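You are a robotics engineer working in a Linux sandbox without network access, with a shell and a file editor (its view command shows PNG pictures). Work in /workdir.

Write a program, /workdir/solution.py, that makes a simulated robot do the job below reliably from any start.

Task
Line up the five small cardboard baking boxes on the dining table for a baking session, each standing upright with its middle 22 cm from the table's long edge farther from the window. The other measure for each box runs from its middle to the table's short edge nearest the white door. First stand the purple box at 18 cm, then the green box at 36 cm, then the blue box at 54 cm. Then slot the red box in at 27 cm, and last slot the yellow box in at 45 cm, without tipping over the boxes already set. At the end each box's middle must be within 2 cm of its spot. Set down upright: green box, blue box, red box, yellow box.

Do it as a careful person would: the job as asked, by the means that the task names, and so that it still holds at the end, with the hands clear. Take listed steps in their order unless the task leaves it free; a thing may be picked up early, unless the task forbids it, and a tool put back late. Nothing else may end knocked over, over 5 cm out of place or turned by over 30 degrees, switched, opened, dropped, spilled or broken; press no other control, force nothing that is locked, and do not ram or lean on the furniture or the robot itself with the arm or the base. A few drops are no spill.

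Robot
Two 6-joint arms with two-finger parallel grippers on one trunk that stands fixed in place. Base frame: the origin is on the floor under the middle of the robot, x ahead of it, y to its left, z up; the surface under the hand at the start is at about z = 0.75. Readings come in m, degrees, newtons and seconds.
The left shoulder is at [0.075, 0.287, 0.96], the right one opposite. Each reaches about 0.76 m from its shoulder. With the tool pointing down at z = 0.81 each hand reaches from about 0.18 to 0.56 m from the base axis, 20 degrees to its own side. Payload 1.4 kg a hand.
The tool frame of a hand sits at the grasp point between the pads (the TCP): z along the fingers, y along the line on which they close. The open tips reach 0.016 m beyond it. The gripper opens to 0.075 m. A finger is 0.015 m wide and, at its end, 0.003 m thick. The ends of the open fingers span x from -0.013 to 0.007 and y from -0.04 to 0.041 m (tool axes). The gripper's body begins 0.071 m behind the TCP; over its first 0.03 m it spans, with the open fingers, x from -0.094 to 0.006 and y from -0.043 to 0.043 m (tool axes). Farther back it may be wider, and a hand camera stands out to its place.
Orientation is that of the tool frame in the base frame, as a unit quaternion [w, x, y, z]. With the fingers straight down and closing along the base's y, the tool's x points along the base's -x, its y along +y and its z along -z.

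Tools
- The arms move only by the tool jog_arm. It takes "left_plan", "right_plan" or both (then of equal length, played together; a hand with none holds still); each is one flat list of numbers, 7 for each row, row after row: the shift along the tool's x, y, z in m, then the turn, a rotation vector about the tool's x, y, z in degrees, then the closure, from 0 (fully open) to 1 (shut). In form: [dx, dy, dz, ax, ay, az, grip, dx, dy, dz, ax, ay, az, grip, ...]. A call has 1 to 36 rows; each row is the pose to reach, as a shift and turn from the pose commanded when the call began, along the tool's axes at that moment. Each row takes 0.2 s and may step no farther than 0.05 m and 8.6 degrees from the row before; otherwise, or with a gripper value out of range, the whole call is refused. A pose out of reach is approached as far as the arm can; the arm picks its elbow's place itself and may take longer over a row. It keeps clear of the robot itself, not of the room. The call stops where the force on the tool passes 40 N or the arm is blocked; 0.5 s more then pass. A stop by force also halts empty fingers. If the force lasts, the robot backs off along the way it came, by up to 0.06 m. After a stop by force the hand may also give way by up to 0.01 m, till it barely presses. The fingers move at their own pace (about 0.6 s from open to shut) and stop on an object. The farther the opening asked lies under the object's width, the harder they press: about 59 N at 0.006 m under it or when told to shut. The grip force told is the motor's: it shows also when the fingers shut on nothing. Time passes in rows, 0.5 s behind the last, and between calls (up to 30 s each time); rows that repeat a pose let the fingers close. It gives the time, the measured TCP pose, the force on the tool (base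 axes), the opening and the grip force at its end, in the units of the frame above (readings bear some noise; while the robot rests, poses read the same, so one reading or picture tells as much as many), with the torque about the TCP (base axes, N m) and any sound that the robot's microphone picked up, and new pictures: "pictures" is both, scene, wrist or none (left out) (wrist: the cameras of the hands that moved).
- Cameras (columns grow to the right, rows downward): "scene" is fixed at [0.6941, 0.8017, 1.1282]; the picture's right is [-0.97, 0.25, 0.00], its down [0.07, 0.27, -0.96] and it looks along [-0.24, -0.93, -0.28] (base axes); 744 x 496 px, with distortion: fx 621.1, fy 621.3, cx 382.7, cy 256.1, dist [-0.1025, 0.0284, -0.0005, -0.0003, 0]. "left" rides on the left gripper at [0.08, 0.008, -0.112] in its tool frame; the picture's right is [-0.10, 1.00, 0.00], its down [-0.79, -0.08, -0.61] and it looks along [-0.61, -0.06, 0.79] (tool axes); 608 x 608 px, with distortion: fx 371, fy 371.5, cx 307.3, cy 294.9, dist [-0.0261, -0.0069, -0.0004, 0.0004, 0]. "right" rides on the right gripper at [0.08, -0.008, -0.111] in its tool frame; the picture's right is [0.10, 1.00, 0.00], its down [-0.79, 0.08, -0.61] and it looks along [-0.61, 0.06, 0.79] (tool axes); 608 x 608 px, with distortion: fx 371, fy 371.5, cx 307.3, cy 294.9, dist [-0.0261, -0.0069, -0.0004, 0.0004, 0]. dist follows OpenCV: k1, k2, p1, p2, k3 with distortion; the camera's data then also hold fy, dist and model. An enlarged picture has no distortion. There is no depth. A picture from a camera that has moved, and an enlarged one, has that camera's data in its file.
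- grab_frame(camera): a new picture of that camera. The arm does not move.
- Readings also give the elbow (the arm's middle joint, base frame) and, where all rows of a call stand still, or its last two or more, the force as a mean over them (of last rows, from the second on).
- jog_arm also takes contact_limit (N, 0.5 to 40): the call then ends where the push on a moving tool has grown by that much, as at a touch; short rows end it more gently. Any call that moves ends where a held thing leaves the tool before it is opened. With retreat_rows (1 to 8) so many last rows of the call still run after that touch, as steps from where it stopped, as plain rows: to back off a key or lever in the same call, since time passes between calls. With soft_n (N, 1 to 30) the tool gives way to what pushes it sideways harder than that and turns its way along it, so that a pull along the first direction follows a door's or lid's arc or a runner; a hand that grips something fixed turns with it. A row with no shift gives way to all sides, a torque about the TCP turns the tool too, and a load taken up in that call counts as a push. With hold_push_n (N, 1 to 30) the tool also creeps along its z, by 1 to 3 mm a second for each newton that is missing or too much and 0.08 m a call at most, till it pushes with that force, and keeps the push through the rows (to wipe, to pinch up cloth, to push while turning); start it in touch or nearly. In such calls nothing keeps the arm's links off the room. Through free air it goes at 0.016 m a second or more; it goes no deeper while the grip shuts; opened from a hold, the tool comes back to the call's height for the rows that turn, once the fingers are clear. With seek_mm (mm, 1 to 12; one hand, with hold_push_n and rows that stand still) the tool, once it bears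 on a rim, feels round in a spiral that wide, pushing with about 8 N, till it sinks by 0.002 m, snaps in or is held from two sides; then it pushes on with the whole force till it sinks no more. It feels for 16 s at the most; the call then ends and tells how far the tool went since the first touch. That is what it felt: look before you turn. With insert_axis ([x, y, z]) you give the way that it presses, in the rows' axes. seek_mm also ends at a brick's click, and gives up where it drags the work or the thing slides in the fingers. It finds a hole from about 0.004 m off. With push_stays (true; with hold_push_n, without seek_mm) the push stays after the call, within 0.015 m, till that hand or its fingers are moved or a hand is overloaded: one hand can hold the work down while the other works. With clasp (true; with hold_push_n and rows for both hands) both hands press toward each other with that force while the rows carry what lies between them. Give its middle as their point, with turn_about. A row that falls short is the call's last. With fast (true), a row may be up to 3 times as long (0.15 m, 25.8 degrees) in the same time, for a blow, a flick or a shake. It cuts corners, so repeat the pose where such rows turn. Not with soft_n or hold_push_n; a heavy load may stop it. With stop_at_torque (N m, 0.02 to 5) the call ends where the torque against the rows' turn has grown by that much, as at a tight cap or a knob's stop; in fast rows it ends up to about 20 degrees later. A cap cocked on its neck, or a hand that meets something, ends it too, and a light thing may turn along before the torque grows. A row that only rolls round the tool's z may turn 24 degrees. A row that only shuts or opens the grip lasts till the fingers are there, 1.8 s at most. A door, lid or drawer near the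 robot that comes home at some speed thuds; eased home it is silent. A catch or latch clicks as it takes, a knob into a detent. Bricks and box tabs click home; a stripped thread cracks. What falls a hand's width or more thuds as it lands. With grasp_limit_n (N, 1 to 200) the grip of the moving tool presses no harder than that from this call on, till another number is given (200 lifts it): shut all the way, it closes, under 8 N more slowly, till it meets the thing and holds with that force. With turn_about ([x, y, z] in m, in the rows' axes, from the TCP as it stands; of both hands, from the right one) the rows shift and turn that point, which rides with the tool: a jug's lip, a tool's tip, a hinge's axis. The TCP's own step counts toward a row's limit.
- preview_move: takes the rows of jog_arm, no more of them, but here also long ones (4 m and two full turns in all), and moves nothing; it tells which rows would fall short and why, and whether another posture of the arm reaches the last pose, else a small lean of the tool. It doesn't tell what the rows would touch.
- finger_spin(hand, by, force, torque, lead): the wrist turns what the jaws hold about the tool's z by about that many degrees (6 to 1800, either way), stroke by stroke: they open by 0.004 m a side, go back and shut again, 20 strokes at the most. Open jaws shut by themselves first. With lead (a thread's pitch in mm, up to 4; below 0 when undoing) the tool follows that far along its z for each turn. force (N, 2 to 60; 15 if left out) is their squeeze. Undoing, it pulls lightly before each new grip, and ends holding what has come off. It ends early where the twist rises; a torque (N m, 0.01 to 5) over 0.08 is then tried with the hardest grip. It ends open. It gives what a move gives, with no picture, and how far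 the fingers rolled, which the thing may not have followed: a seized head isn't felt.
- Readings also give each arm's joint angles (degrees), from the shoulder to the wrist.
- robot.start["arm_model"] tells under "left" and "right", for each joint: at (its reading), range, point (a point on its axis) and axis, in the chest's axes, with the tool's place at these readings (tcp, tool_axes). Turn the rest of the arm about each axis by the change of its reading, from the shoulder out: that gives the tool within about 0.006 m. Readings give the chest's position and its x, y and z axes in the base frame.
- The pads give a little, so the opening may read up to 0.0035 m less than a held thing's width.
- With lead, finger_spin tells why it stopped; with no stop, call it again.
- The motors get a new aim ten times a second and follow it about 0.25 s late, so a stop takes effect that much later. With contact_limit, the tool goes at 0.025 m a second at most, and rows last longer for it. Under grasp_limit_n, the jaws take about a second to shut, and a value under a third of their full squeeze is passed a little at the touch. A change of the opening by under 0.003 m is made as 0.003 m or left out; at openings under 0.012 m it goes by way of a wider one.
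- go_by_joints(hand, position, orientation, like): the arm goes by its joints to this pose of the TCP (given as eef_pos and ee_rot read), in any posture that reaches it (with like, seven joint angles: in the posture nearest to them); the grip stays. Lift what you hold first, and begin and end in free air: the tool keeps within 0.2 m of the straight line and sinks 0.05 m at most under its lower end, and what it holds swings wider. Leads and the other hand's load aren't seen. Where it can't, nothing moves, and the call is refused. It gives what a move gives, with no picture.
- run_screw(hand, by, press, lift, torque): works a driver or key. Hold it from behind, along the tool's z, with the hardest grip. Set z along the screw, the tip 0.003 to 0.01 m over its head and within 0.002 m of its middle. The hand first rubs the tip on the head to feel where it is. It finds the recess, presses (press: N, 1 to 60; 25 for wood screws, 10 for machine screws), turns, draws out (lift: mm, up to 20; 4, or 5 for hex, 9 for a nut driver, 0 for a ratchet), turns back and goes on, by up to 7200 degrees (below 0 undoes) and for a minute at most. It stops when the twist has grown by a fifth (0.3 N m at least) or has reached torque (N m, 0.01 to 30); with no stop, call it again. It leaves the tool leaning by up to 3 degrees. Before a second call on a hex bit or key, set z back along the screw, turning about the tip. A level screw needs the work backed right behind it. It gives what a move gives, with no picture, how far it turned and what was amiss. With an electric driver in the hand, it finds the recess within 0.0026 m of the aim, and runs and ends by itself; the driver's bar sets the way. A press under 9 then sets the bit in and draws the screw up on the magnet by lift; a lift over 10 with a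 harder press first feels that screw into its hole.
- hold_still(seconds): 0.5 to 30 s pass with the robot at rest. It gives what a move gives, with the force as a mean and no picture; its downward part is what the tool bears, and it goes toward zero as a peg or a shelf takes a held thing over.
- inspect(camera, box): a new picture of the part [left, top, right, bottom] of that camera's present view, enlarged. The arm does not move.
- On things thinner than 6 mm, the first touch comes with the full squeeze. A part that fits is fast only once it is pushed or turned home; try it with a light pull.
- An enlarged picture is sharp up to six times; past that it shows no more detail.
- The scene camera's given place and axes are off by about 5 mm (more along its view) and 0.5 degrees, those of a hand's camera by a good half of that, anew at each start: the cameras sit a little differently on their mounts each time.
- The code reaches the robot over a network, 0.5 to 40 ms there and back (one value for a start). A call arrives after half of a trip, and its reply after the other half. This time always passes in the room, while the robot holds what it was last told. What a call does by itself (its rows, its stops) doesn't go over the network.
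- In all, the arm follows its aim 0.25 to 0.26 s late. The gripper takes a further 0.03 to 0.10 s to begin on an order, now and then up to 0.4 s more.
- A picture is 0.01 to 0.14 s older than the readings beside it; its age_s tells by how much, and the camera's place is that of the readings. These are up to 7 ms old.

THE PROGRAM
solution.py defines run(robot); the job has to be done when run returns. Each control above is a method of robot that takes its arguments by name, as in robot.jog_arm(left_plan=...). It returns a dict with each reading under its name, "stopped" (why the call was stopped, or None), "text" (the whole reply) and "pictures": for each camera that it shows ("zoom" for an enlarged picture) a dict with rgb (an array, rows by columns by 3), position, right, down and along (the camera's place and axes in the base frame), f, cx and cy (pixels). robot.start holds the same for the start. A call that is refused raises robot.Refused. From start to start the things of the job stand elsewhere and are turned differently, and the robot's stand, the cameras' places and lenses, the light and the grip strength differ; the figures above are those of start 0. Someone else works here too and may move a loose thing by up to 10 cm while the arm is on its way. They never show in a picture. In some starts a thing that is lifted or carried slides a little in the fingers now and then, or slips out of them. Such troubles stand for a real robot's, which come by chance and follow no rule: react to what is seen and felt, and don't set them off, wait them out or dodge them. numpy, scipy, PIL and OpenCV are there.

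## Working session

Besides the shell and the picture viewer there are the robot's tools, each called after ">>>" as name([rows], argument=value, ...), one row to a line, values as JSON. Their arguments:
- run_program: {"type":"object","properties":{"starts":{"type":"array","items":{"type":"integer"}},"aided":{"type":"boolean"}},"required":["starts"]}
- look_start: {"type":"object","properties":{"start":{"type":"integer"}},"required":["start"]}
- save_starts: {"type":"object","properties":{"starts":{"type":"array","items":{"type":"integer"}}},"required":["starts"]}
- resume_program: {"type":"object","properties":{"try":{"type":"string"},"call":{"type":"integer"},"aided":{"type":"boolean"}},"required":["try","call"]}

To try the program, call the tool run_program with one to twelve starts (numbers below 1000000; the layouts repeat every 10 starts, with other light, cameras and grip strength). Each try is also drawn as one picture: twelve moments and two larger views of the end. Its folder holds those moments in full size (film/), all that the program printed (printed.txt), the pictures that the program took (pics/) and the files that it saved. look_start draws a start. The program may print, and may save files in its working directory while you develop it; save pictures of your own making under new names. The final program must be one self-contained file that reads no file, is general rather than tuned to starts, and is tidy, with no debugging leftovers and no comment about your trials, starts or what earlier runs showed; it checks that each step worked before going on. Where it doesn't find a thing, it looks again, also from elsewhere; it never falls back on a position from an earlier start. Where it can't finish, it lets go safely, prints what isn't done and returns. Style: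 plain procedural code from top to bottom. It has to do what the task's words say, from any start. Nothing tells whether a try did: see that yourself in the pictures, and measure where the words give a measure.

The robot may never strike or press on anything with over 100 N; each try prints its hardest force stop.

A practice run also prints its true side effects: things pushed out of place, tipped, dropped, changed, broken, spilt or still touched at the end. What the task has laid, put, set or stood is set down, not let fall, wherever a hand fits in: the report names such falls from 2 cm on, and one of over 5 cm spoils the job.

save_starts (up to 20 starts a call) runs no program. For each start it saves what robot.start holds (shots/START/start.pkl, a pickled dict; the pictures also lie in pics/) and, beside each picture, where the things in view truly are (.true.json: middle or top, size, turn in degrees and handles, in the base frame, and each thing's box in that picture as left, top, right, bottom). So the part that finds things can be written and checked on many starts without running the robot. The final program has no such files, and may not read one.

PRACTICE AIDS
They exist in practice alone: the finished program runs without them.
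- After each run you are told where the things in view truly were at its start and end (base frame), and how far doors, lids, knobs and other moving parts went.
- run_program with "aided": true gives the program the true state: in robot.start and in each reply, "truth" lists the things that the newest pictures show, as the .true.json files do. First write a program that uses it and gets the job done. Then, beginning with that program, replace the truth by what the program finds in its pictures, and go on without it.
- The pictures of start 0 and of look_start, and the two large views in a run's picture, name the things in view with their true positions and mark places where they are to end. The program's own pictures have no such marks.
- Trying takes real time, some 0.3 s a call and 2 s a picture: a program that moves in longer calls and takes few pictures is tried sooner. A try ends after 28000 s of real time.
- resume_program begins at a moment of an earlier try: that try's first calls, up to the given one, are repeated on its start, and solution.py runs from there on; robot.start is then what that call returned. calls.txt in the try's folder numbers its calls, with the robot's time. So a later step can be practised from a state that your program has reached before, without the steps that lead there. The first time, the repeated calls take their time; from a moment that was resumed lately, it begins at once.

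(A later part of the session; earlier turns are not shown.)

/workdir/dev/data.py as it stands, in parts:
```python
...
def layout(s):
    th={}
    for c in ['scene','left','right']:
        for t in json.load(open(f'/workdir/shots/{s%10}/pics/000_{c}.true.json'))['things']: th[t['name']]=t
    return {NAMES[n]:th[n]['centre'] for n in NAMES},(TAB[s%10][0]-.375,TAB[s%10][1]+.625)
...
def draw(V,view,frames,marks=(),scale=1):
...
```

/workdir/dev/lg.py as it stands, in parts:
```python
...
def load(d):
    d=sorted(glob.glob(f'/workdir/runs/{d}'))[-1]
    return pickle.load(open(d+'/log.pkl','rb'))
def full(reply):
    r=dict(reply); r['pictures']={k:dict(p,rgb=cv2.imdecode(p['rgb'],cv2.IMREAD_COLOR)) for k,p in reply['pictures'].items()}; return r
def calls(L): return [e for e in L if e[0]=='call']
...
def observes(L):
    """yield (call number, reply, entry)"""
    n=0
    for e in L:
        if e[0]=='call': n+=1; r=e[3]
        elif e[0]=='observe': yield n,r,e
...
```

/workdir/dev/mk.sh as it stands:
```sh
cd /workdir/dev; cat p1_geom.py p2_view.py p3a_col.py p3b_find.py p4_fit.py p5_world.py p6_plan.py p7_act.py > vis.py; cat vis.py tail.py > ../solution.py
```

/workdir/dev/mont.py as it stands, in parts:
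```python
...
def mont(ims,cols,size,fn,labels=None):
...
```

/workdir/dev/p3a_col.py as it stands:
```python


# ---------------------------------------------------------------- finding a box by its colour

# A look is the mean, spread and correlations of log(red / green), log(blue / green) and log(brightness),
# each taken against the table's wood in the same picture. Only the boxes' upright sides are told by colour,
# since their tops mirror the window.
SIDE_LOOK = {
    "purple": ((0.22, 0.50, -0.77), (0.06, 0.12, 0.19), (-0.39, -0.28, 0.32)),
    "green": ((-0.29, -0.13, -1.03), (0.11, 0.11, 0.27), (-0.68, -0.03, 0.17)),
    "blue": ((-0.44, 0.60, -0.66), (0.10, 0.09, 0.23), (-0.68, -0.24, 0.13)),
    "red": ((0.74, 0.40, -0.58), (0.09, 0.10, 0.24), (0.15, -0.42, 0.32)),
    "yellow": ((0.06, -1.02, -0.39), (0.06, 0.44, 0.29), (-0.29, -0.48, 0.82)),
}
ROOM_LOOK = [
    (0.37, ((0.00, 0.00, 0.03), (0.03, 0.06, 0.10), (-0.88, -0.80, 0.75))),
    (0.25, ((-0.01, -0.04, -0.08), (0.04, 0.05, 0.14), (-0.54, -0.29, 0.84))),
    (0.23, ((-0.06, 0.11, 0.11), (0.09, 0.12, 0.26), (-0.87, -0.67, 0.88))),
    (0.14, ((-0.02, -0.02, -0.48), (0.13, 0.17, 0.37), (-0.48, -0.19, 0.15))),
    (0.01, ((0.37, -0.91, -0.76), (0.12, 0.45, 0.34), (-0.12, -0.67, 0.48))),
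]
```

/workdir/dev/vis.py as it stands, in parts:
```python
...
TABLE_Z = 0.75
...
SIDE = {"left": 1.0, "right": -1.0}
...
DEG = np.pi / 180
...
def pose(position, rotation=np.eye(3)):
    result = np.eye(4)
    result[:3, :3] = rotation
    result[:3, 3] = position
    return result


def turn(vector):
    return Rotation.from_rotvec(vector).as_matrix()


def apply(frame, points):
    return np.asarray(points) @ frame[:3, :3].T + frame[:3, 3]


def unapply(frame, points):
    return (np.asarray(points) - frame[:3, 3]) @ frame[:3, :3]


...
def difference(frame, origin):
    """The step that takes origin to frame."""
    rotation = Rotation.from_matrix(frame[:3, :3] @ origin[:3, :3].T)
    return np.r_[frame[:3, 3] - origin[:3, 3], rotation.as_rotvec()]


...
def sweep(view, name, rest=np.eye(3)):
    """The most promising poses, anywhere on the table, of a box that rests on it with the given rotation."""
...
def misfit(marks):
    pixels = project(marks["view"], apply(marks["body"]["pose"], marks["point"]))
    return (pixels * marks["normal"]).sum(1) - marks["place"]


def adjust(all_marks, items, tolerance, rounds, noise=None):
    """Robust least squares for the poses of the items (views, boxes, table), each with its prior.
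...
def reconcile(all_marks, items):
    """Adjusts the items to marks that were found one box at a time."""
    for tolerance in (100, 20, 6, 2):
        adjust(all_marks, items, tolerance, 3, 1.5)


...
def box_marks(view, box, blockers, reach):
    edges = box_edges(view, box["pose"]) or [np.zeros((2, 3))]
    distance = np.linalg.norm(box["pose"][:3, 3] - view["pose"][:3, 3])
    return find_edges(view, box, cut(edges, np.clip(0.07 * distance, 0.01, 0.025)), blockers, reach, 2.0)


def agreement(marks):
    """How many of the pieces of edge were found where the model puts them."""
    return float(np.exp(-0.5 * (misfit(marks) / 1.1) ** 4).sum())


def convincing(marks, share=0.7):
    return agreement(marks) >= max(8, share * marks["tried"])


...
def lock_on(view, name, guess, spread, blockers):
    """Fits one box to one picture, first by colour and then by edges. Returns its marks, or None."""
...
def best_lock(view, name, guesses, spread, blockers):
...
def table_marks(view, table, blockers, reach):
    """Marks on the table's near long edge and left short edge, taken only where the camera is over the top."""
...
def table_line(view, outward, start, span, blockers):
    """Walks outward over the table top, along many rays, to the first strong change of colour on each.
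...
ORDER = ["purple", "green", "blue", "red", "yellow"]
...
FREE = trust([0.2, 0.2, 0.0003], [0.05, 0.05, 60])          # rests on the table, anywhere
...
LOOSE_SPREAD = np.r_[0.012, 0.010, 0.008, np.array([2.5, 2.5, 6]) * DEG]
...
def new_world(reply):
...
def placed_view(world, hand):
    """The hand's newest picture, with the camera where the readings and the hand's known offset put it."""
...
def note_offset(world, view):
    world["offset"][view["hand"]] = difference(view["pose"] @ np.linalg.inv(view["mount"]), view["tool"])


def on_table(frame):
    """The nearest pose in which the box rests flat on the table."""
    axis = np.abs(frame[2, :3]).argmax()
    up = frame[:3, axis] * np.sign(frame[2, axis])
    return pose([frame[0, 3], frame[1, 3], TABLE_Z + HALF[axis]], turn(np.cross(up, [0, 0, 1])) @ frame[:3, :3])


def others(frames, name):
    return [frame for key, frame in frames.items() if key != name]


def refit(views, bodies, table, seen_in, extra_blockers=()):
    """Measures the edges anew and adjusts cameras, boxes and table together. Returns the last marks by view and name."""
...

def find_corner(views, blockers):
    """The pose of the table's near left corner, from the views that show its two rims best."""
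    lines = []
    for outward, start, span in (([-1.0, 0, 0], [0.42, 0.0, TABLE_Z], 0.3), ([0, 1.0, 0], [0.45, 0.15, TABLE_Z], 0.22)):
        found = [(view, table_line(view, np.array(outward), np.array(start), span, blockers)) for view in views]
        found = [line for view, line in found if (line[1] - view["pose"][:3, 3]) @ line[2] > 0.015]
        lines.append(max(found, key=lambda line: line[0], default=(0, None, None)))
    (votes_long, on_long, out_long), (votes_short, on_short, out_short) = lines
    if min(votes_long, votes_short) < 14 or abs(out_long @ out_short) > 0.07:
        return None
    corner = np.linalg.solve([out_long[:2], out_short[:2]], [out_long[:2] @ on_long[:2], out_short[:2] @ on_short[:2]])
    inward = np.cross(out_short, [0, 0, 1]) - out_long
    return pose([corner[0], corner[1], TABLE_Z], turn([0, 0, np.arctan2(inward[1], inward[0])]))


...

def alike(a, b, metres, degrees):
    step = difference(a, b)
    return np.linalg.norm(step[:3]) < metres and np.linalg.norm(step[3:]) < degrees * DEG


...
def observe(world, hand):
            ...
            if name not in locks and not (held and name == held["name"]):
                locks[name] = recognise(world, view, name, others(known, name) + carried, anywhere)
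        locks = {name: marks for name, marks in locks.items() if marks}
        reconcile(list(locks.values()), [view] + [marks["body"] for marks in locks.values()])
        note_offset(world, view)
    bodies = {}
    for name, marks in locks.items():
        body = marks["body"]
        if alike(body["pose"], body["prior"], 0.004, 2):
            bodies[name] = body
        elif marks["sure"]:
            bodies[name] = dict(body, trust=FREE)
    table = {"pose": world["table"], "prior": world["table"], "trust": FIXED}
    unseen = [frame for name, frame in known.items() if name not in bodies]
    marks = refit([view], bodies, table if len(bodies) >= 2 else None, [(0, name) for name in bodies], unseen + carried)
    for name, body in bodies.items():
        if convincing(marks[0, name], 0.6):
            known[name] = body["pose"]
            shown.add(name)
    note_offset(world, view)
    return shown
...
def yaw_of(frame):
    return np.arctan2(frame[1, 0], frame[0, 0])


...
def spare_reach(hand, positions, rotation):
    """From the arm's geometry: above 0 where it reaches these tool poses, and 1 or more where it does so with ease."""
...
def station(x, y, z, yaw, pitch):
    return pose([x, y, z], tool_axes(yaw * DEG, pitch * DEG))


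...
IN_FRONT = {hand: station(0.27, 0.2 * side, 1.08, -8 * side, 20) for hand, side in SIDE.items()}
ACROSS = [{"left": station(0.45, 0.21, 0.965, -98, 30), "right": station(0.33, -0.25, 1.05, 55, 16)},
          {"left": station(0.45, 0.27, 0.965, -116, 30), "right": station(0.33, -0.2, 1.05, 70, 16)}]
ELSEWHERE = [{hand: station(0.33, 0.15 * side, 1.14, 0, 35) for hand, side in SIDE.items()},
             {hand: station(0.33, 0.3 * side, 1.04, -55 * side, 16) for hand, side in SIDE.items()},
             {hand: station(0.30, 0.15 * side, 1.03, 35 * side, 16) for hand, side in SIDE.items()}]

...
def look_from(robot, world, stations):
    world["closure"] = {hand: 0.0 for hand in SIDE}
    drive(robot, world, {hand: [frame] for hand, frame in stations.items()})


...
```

View /workdir/dev/m1.png

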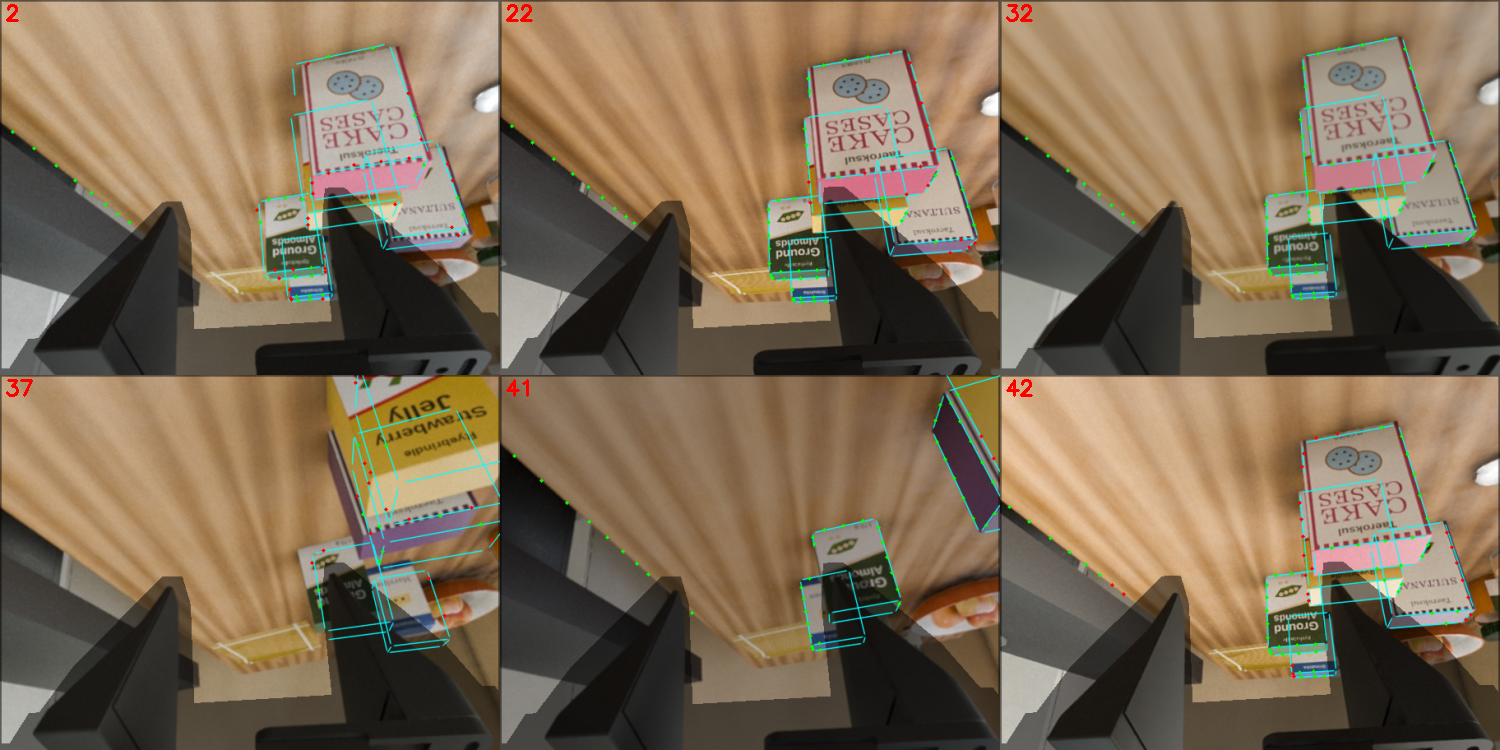

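```bash
cd /workdir/dev; export OMP_NUM_THREADS=1 OPENBLAS_NUM_THREADS=1; cat > t11.py <<'E'
from lg import *
import sys
L=load(sys.argv[1]); N=int(sys.argv[2]); name=sys.argv[3]
for n,r,e in observes(L):
    if n==N:
        W=copy.deepcopy(e[2]); W['reply']=full(r); v=V.placed_view(W,e[1][0]); k=W['boxes'][name]; bl=V.others(W['boxes'],name)
        def d(m): return m and ('%.0f/%d iv%.2f col%.0f'%(V.agreement(m),m['tried'],m['in_view'],m['colour']),np.round(V.difference(m['body']['pose'],k)*np.r_[[1000]*3,[57.3]*3],1).tolist())
        print('tight',d(V.lock_on(v,name,k,V.TIGHT_SPREAD,bl)))
        print('loose',d(V.lock_on(v,name,k,V.LOOSE_SPREAD,bl)))
        for g in V.sweep(v,name): print(np.round(V.difference(g,k)*np.r_[[1000]*3,[57.3]*3]),d(V.lock_on(v,name,g,V.LOOSE_SPREAD,bl)))
E
python t11.py 008_start41 45 red; cat reg.py
```

```text
tight ('17/18 iv0.60 col21997', [-4.2, -1.7, -1.0, 0.3, 0.0, -6.9])
loose ('18/18 iv0.60 col22005', [-4.0, -1.6, -1.1, 0.4, 0.0, -7.2])
[ -4. -21.  -0.  -0.  -0. -38.] None
[-4. -1. -0. -0. -0. -8.] ('18/18 iv0.60 col22004', [-4.1, -1.7, -1.1, 0.3, 0.0, -7.2])
[ -4. -11.  -0.  -0.  -0. -23.] None
[-4.  9. -0. -0. -0.  7.] None
[-4. 19. -0. -0. -0. 22.] None
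[-4. 29. -0. -0. -0. 37.] None
[-14. -31.  -0.  -0.  -0. -53.] None
[ 66.  39.  -0.  -0.   0. -98.] None
[ 76.  29.  -0.  -0.  -0. -83.] None
"""replay all observes of runs with the present code"""
from lg import *
import sys,os,time
from multiprocessing import Pool
cv2.setNumThreads(1)
def one(dd):
    L=load(os.path.basename(dd)); out=[]; old=new=0; dz=[]; t=time.time(); cnt=0; target=None
    n=0
    for e in L:
        if e[0]=='plan_grasp': target=e[1][0]
        if e[0]=='call': n+=1; r=e[3]; fn=e[4]
        if e[0]!='observe': continue
        W=copy.deepcopy(e[2]); W['reply']=full(r); s=V.observe(W,e[1][0]); cnt+=1
        old+=len(e[4]); new+=len(s); T=truth(r)
        if ('pick_up' in fn or 'carry' in fn) and target not in s: out.append('%d:no-%s'%(n,target[0]))
        for k,f in W['boxes'].items():
            if k in e[2]['boxes'] and not V.alike(f,e[2]['boxes'][k],0.006,5): out.append('%d:%s moved %s'%(n,k[0],np.round((f-e[2]['boxes'][k])[:2,3]*1000).astype(int).tolist()))
        if W['held'] and W['held']['name'] in T:
            d=(V.held_pose(W)[2,3]-T[W['held']['name']]['centre'][2])*1000; dz.append(d)
            if abs(d)>6: out.append('%d:dz%.0f'%(n,d))
    return '%s shown %d->%d dz %.1f+-%.1f cpu/obs %.1f  %s'%(os.path.basename(dd),old,new,np.mean(dz or [0]),np.std(dz or [0]),(time.time()-t)/max(cnt,1),' '.join(out))
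if __name__=='__main__':
    with Pool(2) as p:
        for x in p.imap(one,[d for a in sys.argv[1:] for d in sorted(glob.glob('/workdir/runs/'+a))]): print(x,flush=True)
```

```bash
cd /workdir/dev; export OMP_NUM_THREADS=1 OPENBLAS_NUM_THREADS=1; cp p5_world.py p5_world.bak; python - <<'E'
s=open('p5_world.py').read()
a=s.index('def find_corner'); b=s.index('def alike')
s=s[:a]+'''def align(view, frames):
    """Moves a view to where the boxes' edges fit its picture best. Returns whether they fit well there."""
    fits = []
    for start in [view["pose"]] + [view["prior"] @ pose([0, 0, 0], turn(np.r_[a, b, 0] * DEG))
                                   for a, b in itertools.product((0, -1.5, 1.5, -3, 3, -4.5, 4.5), repeat=2)]:
        trial = dict(view, pose=start)
        for reach in (8, 5, 3, 3):
            marks = [box_marks(trial, {"pose": frame}, others(frames, name), reach) for name, frame in frames.items()]
            adjust(marks, [trial], 0.55 * reach - 0.65, 2)
        fits.append((sum(map(agreement, marks)) / (sum(each["tried"] for each in marks) + 4), trial["pose"]))
        if fits[-1][0] > 0.87:
            break
    share, view["pose"] = max(fits, key=lambda fit: fit[0])
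    return share > 0.72


def find_corner(views, blockers):
    """The pose of the table's near left corner. Shadows and the platform make lines too, but only inside the rims."""
    rims = []
    for outward, start, span in (([-1.0, 0, 0], [0.42, 0.0, TABLE_Z], 0.3), ([0, 1.0, 0], [0.45, 0.15, TABLE_Z], 0.22)):
        lines = []
        for view in views:
            votes, point, way = table_line(view, np.array(outward), np.array(start), span, blockers)
            if votes >= 14 and (point - view["pose"][:3, 3]) @ way > 0.015:
                lines.append((votes + 1000 * (point - start) @ way, point[:2], way[:2]))
        if not lines:
            return None
        rims.append(max(lines, key=lambda line: line[0]))
    (_, on_long, out_long), (_, on_short, out_short) = rims
    if abs(out_long @ out_short) > 0.07:
        return None
    corner = np.linalg.solve([out_long, out_short], [out_long @ on_long, out_short @ on_short])
    inward = np.array([out_short[1], -out_short[0]]) - out_long
    return pose([*corner, TABLE_Z], turn([0, 0, np.arctan2(inward[1], inward[0])]))


def map_boxes(views):
    """Finds the boxes by colour in each view and fits them to all views together. Returns them by name."""
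    bodies, locks = {}, []
    for name in ORDER:
        found = [best_lock(view, name, sweep(view, name), LOOSE_SPREAD, []) for view in views]
        found = [marks for marks in found if marks]
        if found:
            frame = on_table(max(found, key=lambda marks: 2 * agreement(marks) - marks["tried"])["body"]["pose"])
            bodies[name] = {"pose": frame, "prior": frame, "trust": FREE}
            locks += [dict(marks, body=bodies[name]) for marks in found if alike(marks["body"]["pose"], frame, 0.06, 12)]
    reconcile(locks, views + list(bodies.values()))
    return bodies


def map_scene(world, views):
    """Builds the map from several views. Returns how many of them bear out the less well seen of the table's two rims."""
    for view in views:
        view["pose"] = view["prior"]
    bodies = map_boxes(views)
    if not bodies:
        return 0
    for _ in range(2):
        frames = {name: body["pose"] for name, body in bodies.items()}
        aligned = [view for view in views if align(view, frames)]
        marks = refit(aligned, bodies, None, list(itertools.product(range(len(aligned)), bodies)))
    seen_in = [key for key in marks if convincing(marks[key])]
    blockers = [body["pose"] for body in bodies.values()]
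    corner = find_corner(aligned, blockers)
    if corner is None:
        return 0
    table = {"pose": corner, "prior": corner, "trust": FREE}
    for reach in (12, 8):
        adjust([table_marks(view, table, blockers, reach) for view in aligned], [table], reach / 2, 6)
    marks = refit(aligned, bodies, table, seen_in)
    world.update(table=table["pose"], boxes={name: bodies[name]["pose"] for _, name in seen_in})
    for view in reversed(aligned):
        note_offset(world, view)
    fitting = [marks[i, "table"]["point"][np.abs(misfit(marks[i, "table"])) < 1.5] for i in range(len(aligned))]
    return min(sum((np.abs(points[:, axis]) < 0.01).sum() >= 4 for points in fitting) for axis in range(2))


'''+s[b:]
s=s.replace('''        if alike(body["pose"], body["prior"], 0.004, 2):
            bodies[name] = body
        elif marks["sure"]:
            bodies[name] = dict(body, trust=FREE)
''','''        if alike(body["pose"], body["prior"], 0.004, 2) and convincing(marks):
            bodies[name] = body
        elif marks["sure"]:
            bodies[name], body["trust"] = body, FREE
    reconcile([locks[name] for name in bodies], [view] + list(bodies.values()))
''')
open('p5_world.py','w').write(s)
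s=open('p7_act.py').read()
s=s.replace('''          {"left": station(0.45, 0.27, 0.965, -116, 30), "right": station(0.33, -0.2, 1.05, 70, 16)}]''','''          {"left": station(0.33, 0.25, 1.05, -55, 16), "right": station(0.45, -0.21, 0.965, 98, 30)}]''')
s=s.replace('''             {hand: station(0.33, 0.3 * side, 1.04, -55 * side, 16) for hand, side in SIDE.items()},
''','''             {hand: station(0.42, 0.3 * side, 0.98, -92 * side, 25) for hand, side in SIDE.items()},
             {hand: station(0.33, 0.3 * side, 1.04, -45 * side, 16) for hand, side in SIDE.items()},
''')
open('p7_act.py','w').write(s)
E
sh mk.sh; cat vis.py > ../solution.py; cat >> ../solution.py <<'E'

def run(robot):
    world = new_world(robot.start)
    for stations in [IN_FRONT] + ACROSS + ELSEWHERE:
        look_from(robot, world, stations)
E
cat tail.py >> ../solution.py; python -c "
import vis as V, numpy as np
for st in [V.IN_FRONT]+V.ACROSS+V.ELSEWHERE: print([round(float(V.spare_reach(h,f[:3,3],f[:3,:3])),1) for h,f in st.items()])"
```

```text
[0.8, 0.8]
[0.9, 0.8]
[0.8, 0.9]
[0.9, 0.9]
[0.5, 0.5]
[1.2, 1.2]
[0.7, 0.7]
```

>>> run_program(starts=[52,62,72,82,50,51,53,54,55,56,57,58], aided=true)

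```text
start 52: the program ran to its end; ended at 26 s after 7 calls; force stops 0; side effects: none; picture: runs/009_start52/film.png
truly, at the start (base frame, m): sultanas box middle [0.613, -0.05, 0.815], turned 180.0 degrees; ground almonds box middle [0.446, -0.131, 0.815], turned 180.0 degrees; marzipan box middle [0.465, -0.307, 0.815], turned -180.0 degrees; cake cases box middle [0.524, 0.107, 0.815], turned 180.0 degrees; strawberry jelly box middle [0.517, 0.044, 0.815], turned 180.0 degrees; green breakfast mug middle [0.52, -0.461, 0.796], turned 90.0 degrees
truly, at the end (base frame, m): sultanas box middle [0.613, -0.05, 0.815], turned 180.0 degrees; dining table top [0.495, -0.275, 0.75], turned 90.0 degrees; ground almonds box middle [0.446, -0.131, 0.815], turned 180.0 degrees; marzipan box middle [0.465, -0.307, 0.815], turned -180.0 degrees; cake cases box middle [0.524, 0.107, 0.815], turned 180.0 degrees; strawberry jelly box middle [0.517, 0.044, 0.815], turned 180.0 degrees
truly, parts that move: black pepper lid turns from 0 (shut) to 115 (open) degrees: -0 at the start, -0 to -0 on the way, -0 at the end

start 62: the program ran to its end; ended at 26 s after 7 calls; force stops 0; side effects: none; picture: runs/009_start62/film.png
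truly, at the start (base frame, m): sultanas box middle [0.613, -0.05, 0.815], turned 180.0 degrees; ground almonds box middle [0.446, -0.131, 0.815], turned 180.0 degrees; marzipan box middle [0.465, -0.307, 0.815], turned -180.0 degrees; cake cases box middle [0.524, 0.107, 0.815], turned 180.0 degrees; strawberry jelly box middle [0.517, 0.044, 0.815], turned 180.0 degrees
truly, at the end (base frame, m): sultanas box middle [0.613, -0.05, 0.815], turned 180.0 degrees; dining table top [0.495, -0.275, 0.75], turned 90.0 degrees; ground almonds box middle [0.446, -0.131, 0.815], turned 180.0 degrees; marzipan box middle [0.465, -0.307, 0.815], turned -180.0 degrees; cake cases box middle [0.524, 0.107, 0.815], turned 180.0 degrees; strawberry jelly box middle [0.517, 0.044, 0.815], turned 180.0 degrees
truly, parts that move: black pepper lid turns from 0 (shut) to 115 (open) degrees: -0 at the start, -0 to -0 on the way, -0 at the end

start 72: the program ran to its end; ended at 26 s after 7 calls; force stops 0; side effects: none; picture: runs/009_start72/film.png
truly, at the start (base frame, m): sultanas box middle [0.613, -0.05, 0.815], turned 180.0 degrees; dining table top [0.495, -0.275, 0.75], turned 90.0 degrees; ground almonds box middle [0.446, -0.131, 0.815], turned 180.0 degrees; marzipan box middle [0.465, -0.307, 0.815], turned -180.0 degrees; cake cases box middle [0.524, 0.107, 0.815], turned 180.0 degrees; strawberry jelly box middle [0.517, 0.044, 0.815], turned 180.0 degrees; green breakfast mug middle [0.52, -0.461, 0.796], turned 90.0 degrees
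truly, at the end (base frame, m): sultanas box middle [0.613, -0.05, 0.815], turned 180.0 degrees; dining table top [0.495, -0.275, 0.75], turned 90.0 degrees; ground almonds box middle [0.446, -0.131, 0.815], turned 180.0 degrees; marzipan box middle [0.465, -0.307, 0.815], turned -180.0 degrees; cake cases box middle [0.524, 0.107, 0.815], turned 180.0 degrees; strawberry jelly box middle [0.517, 0.044, 0.815], turned 180.0 degrees
truly, parts that move: black pepper lid turns from 0 (shut) to 115 (open) degrees: -0 at the start, -0 to -0 on the way, -0 at the end

start 82: the program ran to its end; ended at 26 s after 7 calls; force stops 0; side effects: none; picture: runs/009_start82/film.png
truly, at the start (base frame, m): sultanas box middle [0.613, -0.05, 0.815], turned 180.0 degrees; dining table top [0.495, -0.275, 0.75], turned 90.0 degrees; ground almonds box middle [0.446, -0.131, 0.815], turned 180.0 degrees; marzipan box middle [0.465, -0.307, 0.815], turned -180.0 degrees; cake cases box middle [0.524, 0.107, 0.815], turned 180.0 degrees; strawberry jelly box middle [0.517, 0.044, 0.815], turned 180.0 degrees; green breakfast mug middle [0.52, -0.461, 0.796], turned 90.0 degrees
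truly, at the end (base frame, m): sultanas box middle [0.613, -0.05, 0.815], turned 180.0 degrees; dining table top [0.495, -0.275, 0.75], turned 90.0 degrees; ground almonds box middle [0.446, -0.131, 0.815], turned 180.0 degrees; marzipan box middle [0.465, -0.307, 0.815], turned -180.0 degrees; cake cases box middle [0.524, 0.107, 0.815], turned 180.0 degrees; strawberry jelly box middle [0.517, 0.044, 0.815], turned 180.0 degrees
truly, parts that move: black pepper lid turns from 0 (shut) to 115 (open) degrees: -0 at the start, -0 to -0 on the way, -0 at the end

start 50: the program ran to its end; ended at 26 s after 7 calls; force stops 0; side effects: none; picture: runs/009_start50/film.png
truly, at the start (base frame, m): sultanas box middle [0.504, -0.1, 0.815], turned 180.0 degrees; ground almonds box middle [0.586, -0.177, 0.815], turned 180.0 degrees; marzipan box middle [0.7, -0.232, 0.815], turned -180.0 degrees; cake cases box middle [0.591, 0.189, 0.815], turned 180.0 degrees; strawberry jelly box middle [0.604, 0.077, 0.815], turned 180.0 degrees
truly, at the end (base frame, m): sultanas box middle [0.504, -0.1, 0.815], turned 180.0 degrees; dining table top [0.595, -0.325, 0.75], turned 90.0 degrees; ground almonds box middle [0.586, -0.177, 0.815], turned 180.0 degrees; marzipan box middle [0.7, -0.232, 0.815], turned -180.0 degrees; cake cases box middle [0.591, 0.189, 0.815], turned 180.0 degrees; strawberry jelly box middle [0.604, 0.077, 0.815], turned 180.0 degrees

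start 51: the program ran to its end; ended at 26 s after 7 calls; force stops 0; side effects: none; picture: runs/009_start51/film.png
truly, at the start (base frame, m): sultanas box middle [0.673, 0.094, 0.815], turned -180.0 degrees; dining table top [0.595, -0.225, 0.75], turned 90.0 degrees; ground almonds box middle [0.543, -0.069, 0.815], turned -180.0 degrees; marzipan box middle [0.512, -0.204, 0.815], turned -180.0 degrees; cake cases box middle [0.667, 0.277, 0.815], turned -180.0 degrees; strawberry jelly box middle [0.662, 0.16, 0.815], turned -180.0 degrees
truly, at the end (base frame, m): sultanas box middle [0.673, 0.094, 0.815], turned -180.0 degrees; ground almonds box middle [0.543, -0.069, 0.815], turned -180.0 degrees; marzipan box middle [0.512, -0.204, 0.815], turned -180.0 degrees; cake cases box middle [0.667, 0.277, 0.815], turned -180.0 degrees; strawberry jelly box middle [0.662, 0.16, 0.815], turned -180.0 degrees

start 53: the program ran to its end; ended at 25 s after 7 calls; force stops 0; side effects: none; picture: runs/009_start53/film.png
truly, at the start (base frame, m): sultanas box middle [0.513, -0.04, 0.815], turned 180.0 degrees; dining table top [0.545, -0.325, 0.75], turned 90.0 degrees; ground almonds box middle [0.479, -0.274, 0.815], turned 180.0 degrees; marzipan box middle [0.457, -0.36, 0.815], turned -180.0 degrees; cake cases box middle [0.534, 0.167, 0.815], turned 180.0 degrees; strawberry jelly box middle [0.622, 0.045, 0.815], turned 180.0 degrees; green breakfast mug middle [0.57, -0.511, 0.796], turned 90.0 degrees
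truly, at the end (base frame, m): sultanas box middle [0.513, -0.04, 0.815], turned 180.0 degrees; dining table top [0.545, -0.325, 0.75], turned 90.0 degrees; ground almonds box middle [0.479, -0.274, 0.815], turned 180.0 degrees; marzipan box middle [0.457, -0.36, 0.815], turned -180.0 degrees; cake cases box middle [0.534, 0.167, 0.815], turned 180.0 degrees; strawberry jelly box middle [0.622, 0.045, 0.815], turned 180.0 degrees

start 54: the program ran to its end; ended at 26 s after 7 calls; force stops 0; side effects: none; picture: runs/009_start54/film.png
truly, at the start (base frame, m): sultanas box middle [0.502, 0.047, 0.815], turned 180.0 degrees; ground almonds box middle [0.505, -0.167, 0.815], turned 180.0 degrees; marzipan box middle [0.414, -0.224, 0.815], turned -180.0 degrees; cake cases box middle [0.55, 0.214, 0.815], turned 180.0 degrees; strawberry jelly box middle [0.628, 0.136, 0.815], turned 180.0 degrees; green breakfast mug middle [0.57, -0.411, 0.796], turned 90.0 degrees; yellow napkin middle [0.35, -0.551, 0.751], its own corners [[0.504, -0.675, 0.751], [0.474, -0.397, 0.75], [0.196, -0.427, 0.75], [0.225, -0.702, 0.75]], 100% lying open
truly, at the end (base frame, m): sultanas box middle [0.502, 0.047, 0.815], turned 180.0 degrees; dining table top [0.545, -0.225, 0.75], turned 90.0 degrees; ground almonds box middle [0.505, -0.167, 0.815], turned 180.0 degrees; marzipan box middle [0.414, -0.224, 0.815], turned -180.0 degrees; cake cases box middle [0.55, 0.214, 0.815], turned 180.0 degrees; strawberry jelly box middle [0.628, 0.136, 0.815], turned 180.0 degrees
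truly, parts that move: black pepper lid turns from 0 (shut) to 115 (open) degrees: -0 at the start, -0 to -0 on the way, -0 at the end

start 55: the program ran to its end; ended at 26 s after 7 calls; force stops 0; side effects: none; picture: runs/009_start55/film.png
truly, at the start (base frame, m): sultanas box middle [0.587, -0.066, 0.815], turned -180.0 degrees; dining table top [0.595, -0.275, 0.75], turned 90.0 degrees; ground almonds box middle [0.698, -0.105, 0.815], turned -180.0 degrees; marzipan box middle [0.524, -0.249, 0.815], turned -180.0 degrees; cake cases box middle [0.552, 0.173, 0.815], turned -180.0 degrees; strawberry jelly box middle [0.638, 0.099, 0.815], turned -180.0 degrees
truly, at the end (base frame, m): sultanas box middle [0.587, -0.066, 0.815], turned -180.0 degrees; dining table top [0.595, -0.275, 0.75], turned 90.0 degrees; ground almonds box middle [0.698, -0.105, 0.815], turned -180.0 degrees; marzipan box middle [0.524, -0.249, 0.815], turned -180.0 degrees; cake cases box middle [0.552, 0.173, 0.815], turned -180.0 degrees; strawberry jelly box middle [0.638, 0.099, 0.815], turned -180.0 degrees

start 56: the program ran to its end; ended at 25 s after 7 calls; force stops 0; side effects: none; picture: runs/009_start56/film.png
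truly, at the start (base frame, m): sultanas box middle [0.518, -0.081, 0.815], turned 180.0 degrees; ground almonds box middle [0.51, -0.186, 0.815], turned 180.0 degrees; marzipan box middle [0.435, -0.251, 0.815], turned -180.0 degrees; cake cases box middle [0.554, 0.235, 0.815], turned 180.0 degrees; strawberry jelly box middle [0.497, 0.061, 0.815], turned 180.0 degrees; green breakfast mug middle [0.57, -0.461, 0.796], turned 90.0 degrees
truly, at the end (base frame, m): sultanas box middle [0.518, -0.081, 0.815], turned 180.0 degrees; ground almonds box middle [0.51, -0.186, 0.815], turned 180.0 degrees; marzipan box middle [0.435, -0.251, 0.815], turned -180.0 degrees; cake cases box middle [0.554, 0.235, 0.815], turned 180.0 degrees; strawberry jelly box middle [0.497, 0.061, 0.815], turned 180.0 degrees

start 57: the program ran to its end; ended at 26 s after 7 calls; force stops 0; side effects: none; picture: runs/009_start57/film.png
truly, at the start (base frame, m): sultanas box middle [0.579, 0.086, 0.815], turned -180.0 degrees; dining table top [0.545, -0.225, 0.75], turned 90.0 degrees; ground almonds box middle [0.528, -0.102, 0.815], turned -180.0 degrees; marzipan box middle [0.634, -0.219, 0.815], turned -180.0 degrees; cake cases box middle [0.58, 0.323, 0.815], turned -180.0 degrees; strawberry jelly box middle [0.579, 0.148, 0.815], turned -180.0 degrees
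truly, at the end (base frame, m): sultanas box middle [0.579, 0.086, 0.815], turned -180.0 degrees; dining table top [0.545, -0.225, 0.75], turned 90.0 degrees; ground almonds box middle [0.528, -0.102, 0.815], turned -180.0 degrees; marzipan box middle [0.634, -0.219, 0.815], turned -180.0 degrees; cake cases box middle [0.58, 0.323, 0.815], turned -180.0 degrees; strawberry jelly box middle [0.579, 0.148, 0.815], turned -180.0 degrees
truly, parts that move: black pepper lid turns from 0 (shut) to 115 (open) degrees: -0 at the start, -0 to -0 on the way, -0 at the end

start 58: the program ran to its end; ended at 26 s after 7 calls; force stops 0; side effects: none; picture: runs/009_start58/film.png
truly, at the start (base frame, m): sultanas box middle [0.539, -0.051, 0.815], turned 180.0 degrees; dining table top [0.595, -0.275, 0.75], turned 90.0 degrees; ground almonds box middle [0.652, -0.093, 0.815], turned 180.0 degrees; marzipan box middle [0.568, -0.299, 0.815], turned -180.0 degrees; cake cases box middle [0.631, 0.282, 0.815], turned 180.0 degrees; strawberry jelly box middle [0.629, 0.137, 0.815], turned 180.0 degrees; green breakfast mug middle [0.62, -0.461, 0.796], turned 90.0 degrees
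truly, at the end (base frame, m): sultanas box middle [0.539, -0.051, 0.815], turned 180.0 degrees; dining table top [0.595, -0.275, 0.75], turned 90.0 degrees; ground almonds box middle [0.652, -0.093, 0.815], turned 180.0 degrees; marzipan box middle [0.568, -0.299, 0.815], turned -180.0 degrees; cake cases box middle [0.631, 0.282, 0.815], turned 180.0 degrees; strawberry jelly box middle [0.629, 0.137, 0.815], turned 180.0 degrees
```

```bash
cd /workdir/dev; export OMP_NUM_THREADS=1 OPENBLAS_NUM_THREADS=1; sh mk.sh; cat > t12.py <<'E'
from lg import *
import sys,os,time
from multiprocessing import Pool
cv2.setNumThreads(1)
NV=int(sys.argv[1])
def one(d):
    L=load(os.path.basename(d)); s=int(d.split('start')[1]); lay,tab=layout(s); W=V.new_world(None); views=[]
    for e in calls(L)[:NV]:
        if 'survey' not in e[4] and '009' not in d: break
        W['reply']=full(e[3]); views+=[V.placed_view(W,h) for h in V.SIDE]
    t=time.time(); ok=V.map_scene(W,views); t=time.time()-t; T=W['table']
    if T is None: return '%d no table'%s
    err=np.array([V.unapply(T,W['boxes'][k][:3,3])[:2]-(np.array(lay[k][:2])-tab) for k in W['boxes']])*1000
    yaw=[((V.yaw_of(f)-V.yaw_of(T))/V.DEG+90)%180-90 for f in W['boxes'].values()]
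    out=[]
    for i,v in enumerate(views):
        fr=list(W['boxes'].values())
        ms=[V.box_marks(v,{'pose':f},V.others(W['boxes'],k),3) for k,f in W['boxes'].items()]
        tm=V.table_marks(v,{'pose':T},fr,4)
        out.append('%.0f/%d,%.0f/%d'%(sum(map(V.agreement,ms)),sum(m['tried'] for m in ms),V.agreement(tm),tm['tried']))
    return '%d ok%d n%d mean%s max%.0f yaw%.1f cpu%.0f  %s'%(s,ok,len(err),np.round(err.mean(0)).astype(int).tolist(),np.linalg.norm(err,axis=1).max(),np.abs(yaw).max(),t,' '.join(out) if '-v' in sys.argv else '')
with Pool(2) as p:
    for x in p.imap(one,sorted(sum([glob.glob('/workdir/runs/'+a) for a in sys.argv[2:]],[]))): print(x,flush=True)
E
python t12.py 3 '009_*' -v; python t12.py 2 '005_start2' '00[68]_start*2' 008_start37 008_start41 -v
```

```text
50 ok3 n5 mean[0, -3] max4 yaw0.6 cpu17  76/79,8/8 91/99,3/3 62/62,12/12 117/132,13/18 80/81,12/16 52/53,18/18
51 ok4 n5 mean[1, -3] max5 yaw0.5 cpu16  98/103,12/12 66/73,5/5 35/37,7/7 95/102,16/21 102/104,12/13 61/62,20/20
52 ok2 n5 mean[1, -3] max4 yaw0.6 cpu13  79/81,9/9 104/114,6/6 66/66,9/9 102/109,5/6 70/74,0/0 63/64,17/19
53 ok3 n5 mean[0, -4] max7 yaw0.6 cpu17  80/85,8/8 101/105,1/1 63/66,9/9 97/103,15/18 68/69,15/15 30/32,16/16
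54 ok2 n5 mean[0, -3] max5 yaw0.6 cpu13  115/125,9/14 99/106,0/1 58/61,7/8 116/119,15/17 102/109,12/12 64/67,15/16
55 ok3 n5 mean[1, -2] max4 yaw0.6 cpu14  90/95,9/9 92/98,4/4 39/65,0/13 112/116,14/18 79/79,12/14 51/53,18/18
56 ok3 n5 mean[-1, -3] max5 yaw0.6 cpu10  94/100,10/11 105/107,2/4 54/56,7/7 113/121,21/22 107/112,13/13 38/42,18/20
57 ok2 n5 mean[-1, -3] max4 yaw0.4 cpu20  108/117,9/9 107/112,0/3 66/67,7/7 121/129,18/18 102/104,12/12 26/29,19/19
58 ok3 n5 mean[0, 0] max11 yaw30.5 cpu22  80/93,10/10 86/105,5/5 45/48,9/9 92/104,15/17 92/112,14/14 44/45,21/21
62 ok2 n5 mean[1, -3] max5 yaw0.3 cpu10  79/81,9/9 113/120,7/7 69/69,8/8 97/104,6/6 72/74,0/0 62/63,19/20
72 ok2 n5 mean[1, -3] max4 yaw0.6 cpu10  78/80,9/9 103/113,4/6 67/67,9/9 99/107,5/6 76/77,0/0 64/64,18/19
82 ok2 n5 mean[2, -3] max4 yaw0.7 cpu11  76/79,9/9 108/117,7/7 64/64,8/8 97/105,5/6 71/72,0/0 61/63,18/19
2 no table
22 ok1 n5 mean[1, -3] max4 yaw0.7 cpu10  80/82,9/9 107/117,3/6 61/63,9/9 97/105,4/6
32 ok1 n5 mean[1, -4] max5 yaw0.6 cpu10  80/84,10/10 103/116,6/6 70/71,8/8 94/104,5/6
37 ok1 n5 mean[1, -2] max5 yaw0.7 cpu19  106/117,8/9 102/113,0/3 39/64,0/6 111/129,14/18
41 ok2 n5 mean[4, -3] max6 yaw7.5 cpu7  95/99,9/12 65/69,4/5 37/39,9/9 97/103,18/21
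42 ok1 n5 mean[1, -3] max5 yaw0.7 cpu10  78/79,10/10 109/113,6/6 64/64,8/8 95/99,6/6
```

```bash
cd /workdir/dev; export OMP_NUM_THREADS=1 OPENBLAS_NUM_THREADS=1; cat > t13.py <<'E'
from lg import *
import sys,os
ims=[];lb=[]
for spec in sys.argv[1:]:
    d,nv,*show=spec.split(); L=load(d); W=V.new_world(None); views=[]
    for e in calls(L)[:int(nv)]:
        W['reply']=full(e[3]); views+=[V.placed_view(W,h) for h in V.SIDE]
    rb=V.best_lock; log=[]
    def spy(view,name,*a):
        m=rb(view,name,*a)
        if m: log.append('%s%d:%.0f/%d,%.0f'%(name[0],[v is view for v in views].index(True),V.agreement(m),m['tried'],(V.yaw_of(m['body']['pose'])/V.DEG+90)%180-90))
        return m
    V.best_lock=spy; mb=V.map_boxes; B={}
    def spy2(v): B.update(mb(v)); return B
    V.map_boxes=spy2; V.map_scene(W,views); V.best_lock=rb; V.map_boxes=mb; print(d,' '.join(log))
    fr={k:b['pose'] for k,b in B.items()}
    for i in map(int,show):
        v=views[i]; ms=[V.box_marks(v,{'pose':f},V.others(fr,k),3) for k,f in fr.items()]
        dd=V.difference(v['pose'],v['read']); print(i,np.round(dd[:3]*1000),np.round(dd[3:]@v['read'][:3,:3]/V.DEG,1))
        ims.append(draw(V,v,[f for f in fr.values() if V.unapply(v['pose'],V.apply(f,V.CORNERS))[:,2].min()>0.01],ms)[:456]); lb.append(d[-2:]+':%d'%i)
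mont(ims[:6],3,(500,375),'m1.png',lb[:6])
E
python t13.py '009_start58 3 0 1 4' '009_start55 3 2' '005_start2 2 2' '008_start37 2 2'
```

```text
009_start58 p0:18/19,-5 p1:25/28,-0 p3:21/22,-3 p4:29/30,-0 p5:15/16,-1 g1:28/30,-1 g2:14/19,18 g3:10/10,0 g5:17/17,-2 b0:21/29,1 b1:16/16,-3 b3:22/25,-1 b4:25/26,-1 r1:17/21,2 r3:20/22,34 r4:19/25,-2 y0:17/20,-3 y1:10/13,59 y2:16/17,2 y3:26/30,-0 y4:13/16,-2
0 [-2.  1.  1.] [-3.2 -0.2 -1.1]
1 [-3. -0.  3.] [-0.1  1.2  0.7]
4 [-0.  4.  1.] [-1.7  2.   1.5]
009_start55 p1:27/30,-0 p3:14/14,-4 p4:26/30,-1 p5:28/28,-4 g1:29/30,-3 g2:11/16,26 g3:19/20,-3 g4:10/11,-72 b0:27/28,-1 b1:15/17,-10 b3:30/30,-4 b4:22/22,-1 r0:25/30,-0 r1:19/22,-3 r3:28/30,-4 r4:21/22,-2 r5:9/12,-27 y0:23/30,-1 y3:23/23,-2 y5:12/13,-57
2 [-1.  2.  3.] [-3.2  0.1 -1.7]
005_start2 p1:24/29,0 p3:9/11,40 g0:27/30,0 g1:27/30,1 g2:15/16,-1 g3:30/30,-1 b1:25/27,-1 b2:16/16,0 b3:18/19,-1 r0:26/30,-1 r1:16/22,9 y0:15/20,0 y1:17/18,-0 y2:13/16,-0 y3:30/30,-1
2 [ 4. -1.  8.] [ 0.9 -0.8 -2.7]
008_start37 p0:21/30,5 p1:11/13,1 p3:24/30,10 g0:17/23,-6 g1:23/30,-1 g2:10/12,4 g3:17/23,4 b0:14/18,4 b1:21/22,2 b2:9/9,2 b3:25/30,2 r0:20/24,-0 r1:26/29,-0 y1:15/20,-2 y3:22/30,1
2 [ 8. -3. -2.] [2.  0.6 2.6]
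```

View /workdir/dev/m1.png

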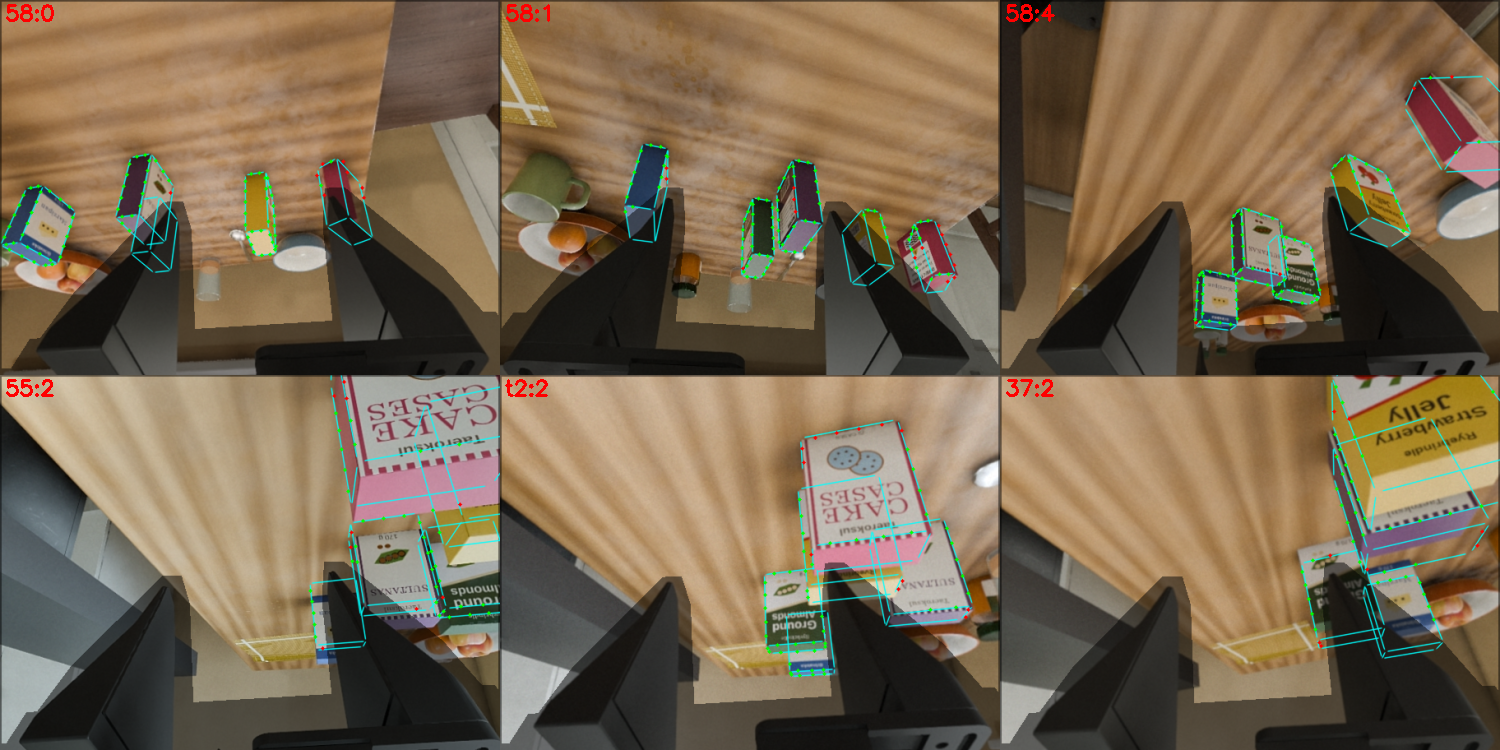

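```bash
cd /workdir/dev; export OMP_NUM_THREADS=1 OPENBLAS_NUM_THREADS=1; python - <<'E'
s=open('p5_world.py').read()
a=s.index('        if found:\n            frame = on_table(max(found'); b=s.index('    reconcile(locks, views + list(bodies.values()))')
s=s[:a]+'''        groups = [[marks for marks in found if alike(marks["body"]["pose"], first["body"]["pose"], 0.06, 12)] for first in found]
        if groups:
            group = max(groups, key=lambda group: sum(2 * agreement(marks) - marks["tried"] for marks in group))
            frame = on_table(max(group, key=merit)["body"]["pose"])
            bodies[name] = {"pose": frame, "prior": frame, "trust": FREE}
            locks += [dict(marks, body=bodies[name]) for marks in group]
'''+s[b:]
open('p5_world.py','w').write(s)
s=open('t12.py').read()
s=s.replace("        out.append('%.0f/%d,%.0f/%d'","        if '-o' in sys.argv: dd=V.difference(v['pose'],v['read']); out.append(str(np.round(dd[3:]@v['read'][:3,:3]/V.DEG,1).tolist()).replace(' ','')); continue\n        out.append('%.0f/%d,%.0f/%d'").replace("' '.join(out) if","' '.join(out[::2]+['|']+out[1::2]) if")
open('t12.py','w').write(s)
E
sh mk.sh; python t12.py 3 '009_*' -v -o
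```

```text
50 ok3 n5 mean[0, -3] max4 yaw0.6 cpu14  [1.4,1.9,-0.1] [1.5,0.2,-3.0] [2.3,1.1,-1.8] | [1.5,-1.5,2.5] [0.4,-0.8,3.1] [-0.4,-1.4,3.1]
51 ok4 n5 mean[1, -3] max5 yaw0.5 cpu14  [-1.0,-0.5,0.3] [-0.2,0.1,1.9] [-1.1,0.2,1.1] | [0.3,1.9,0.2] [-1.4,1.7,0.3] [-2.0,0.8,-0.1]
52 ok2 n5 mean[1, -3] max4 yaw0.6 cpu12  [2.4,0.4,1.5] [0.3,-1.4,-2.3] [2.0,-1.2,-1.3] | [1.0,-1.0,-3.6] [2.9,0.7,-2.1] [2.5,2.1,-0.3]
53 ok3 n5 mean[0, -4] max7 yaw0.6 cpu14  [1.8,0.6,0.1] [-0.3,0.0,-1.9] [0.8,-0.3,-1.8] | [1.5,-3.7,-0.9] [4.1,-1.4,1.4] [3.5,0.8,3.9]
54 ok2 n5 mean[0, -3] max5 yaw0.6 cpu11  [-0.8,-1.4,0.5] [-0.5,0.4,3.0] [-1.6,-0.2,1.7] | [0.9,-1.6,1.4] [0.8,-0.7,2.2] [0.1,-0.5,2.7]
55 ok3 n5 mean[1, -2] max4 yaw0.6 cpu12  [2.8,-0.1,-0.8] [-3.2,0.1,-1.7] [0.7,-1.1,-2.9] | [-0.5,1.4,-3.0] [0.1,1.4,-2.9] [0.6,1.7,-2.9]
56 ok3 n5 mean[-1, -4] max5 yaw0.6 cpu9  [-1.9,0.3,0.4] [0.8,0.6,1.6] [-0.6,1.2,1.2] | [1.9,-0.5,1.2] [-0.1,0.5,2.5] [-1.7,-0.3,2.5]
57 ok2 n5 mean[-1, -3] max4 yaw0.4 cpu18  [-3.7,-0.9,-0.6] [-0.2,1.5,4.5] [-3.1,1.5,2.7] | [-1.7,0.4,2.6] [-2.6,-1.2,0.6] [-1.2,-2.3,-0.7]
58 ok3 n5 mean[3, -3] max5 yaw0.3 cpu12  [-3.2,-0.1,-1.1] [1.3,0.8,1.7] [-1.4,2.0,1.5] | [-0.2,1.1,0.7] [-1.5,0.6,-0.1] [-1.2,-0.2,-1.0]
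62 ok2 n5 mean[1, -3] max5 yaw0.3 cpu9  [2.7,0.4,1.0] [0.6,-1.4,-2.8] [2.3,-1.1,-1.8] | [0.9,-0.4,-3.4] [2.8,1.1,-1.7] [2.4,2.5,0.1]
72 ok2 n5 mean[1, -3] max4 yaw0.7 cpu9  [2.2,0.3,1.0] [0.1,-1.5,-2.9] [1.9,-1.3,-1.8] | [0.7,-1.0,-3.7] [2.6,0.7,-2.2] [2.2,2.0,-0.5]
82 ok2 n5 mean[2, -3] max4 yaw0.7 cpu10  [2.8,0.9,1.4] [0.7,-1.0,-2.7] [2.6,-0.7,-1.5] | [1.1,-0.4,-3.1] [2.8,1.1,-1.4] [2.5,2.4,0.4]
```

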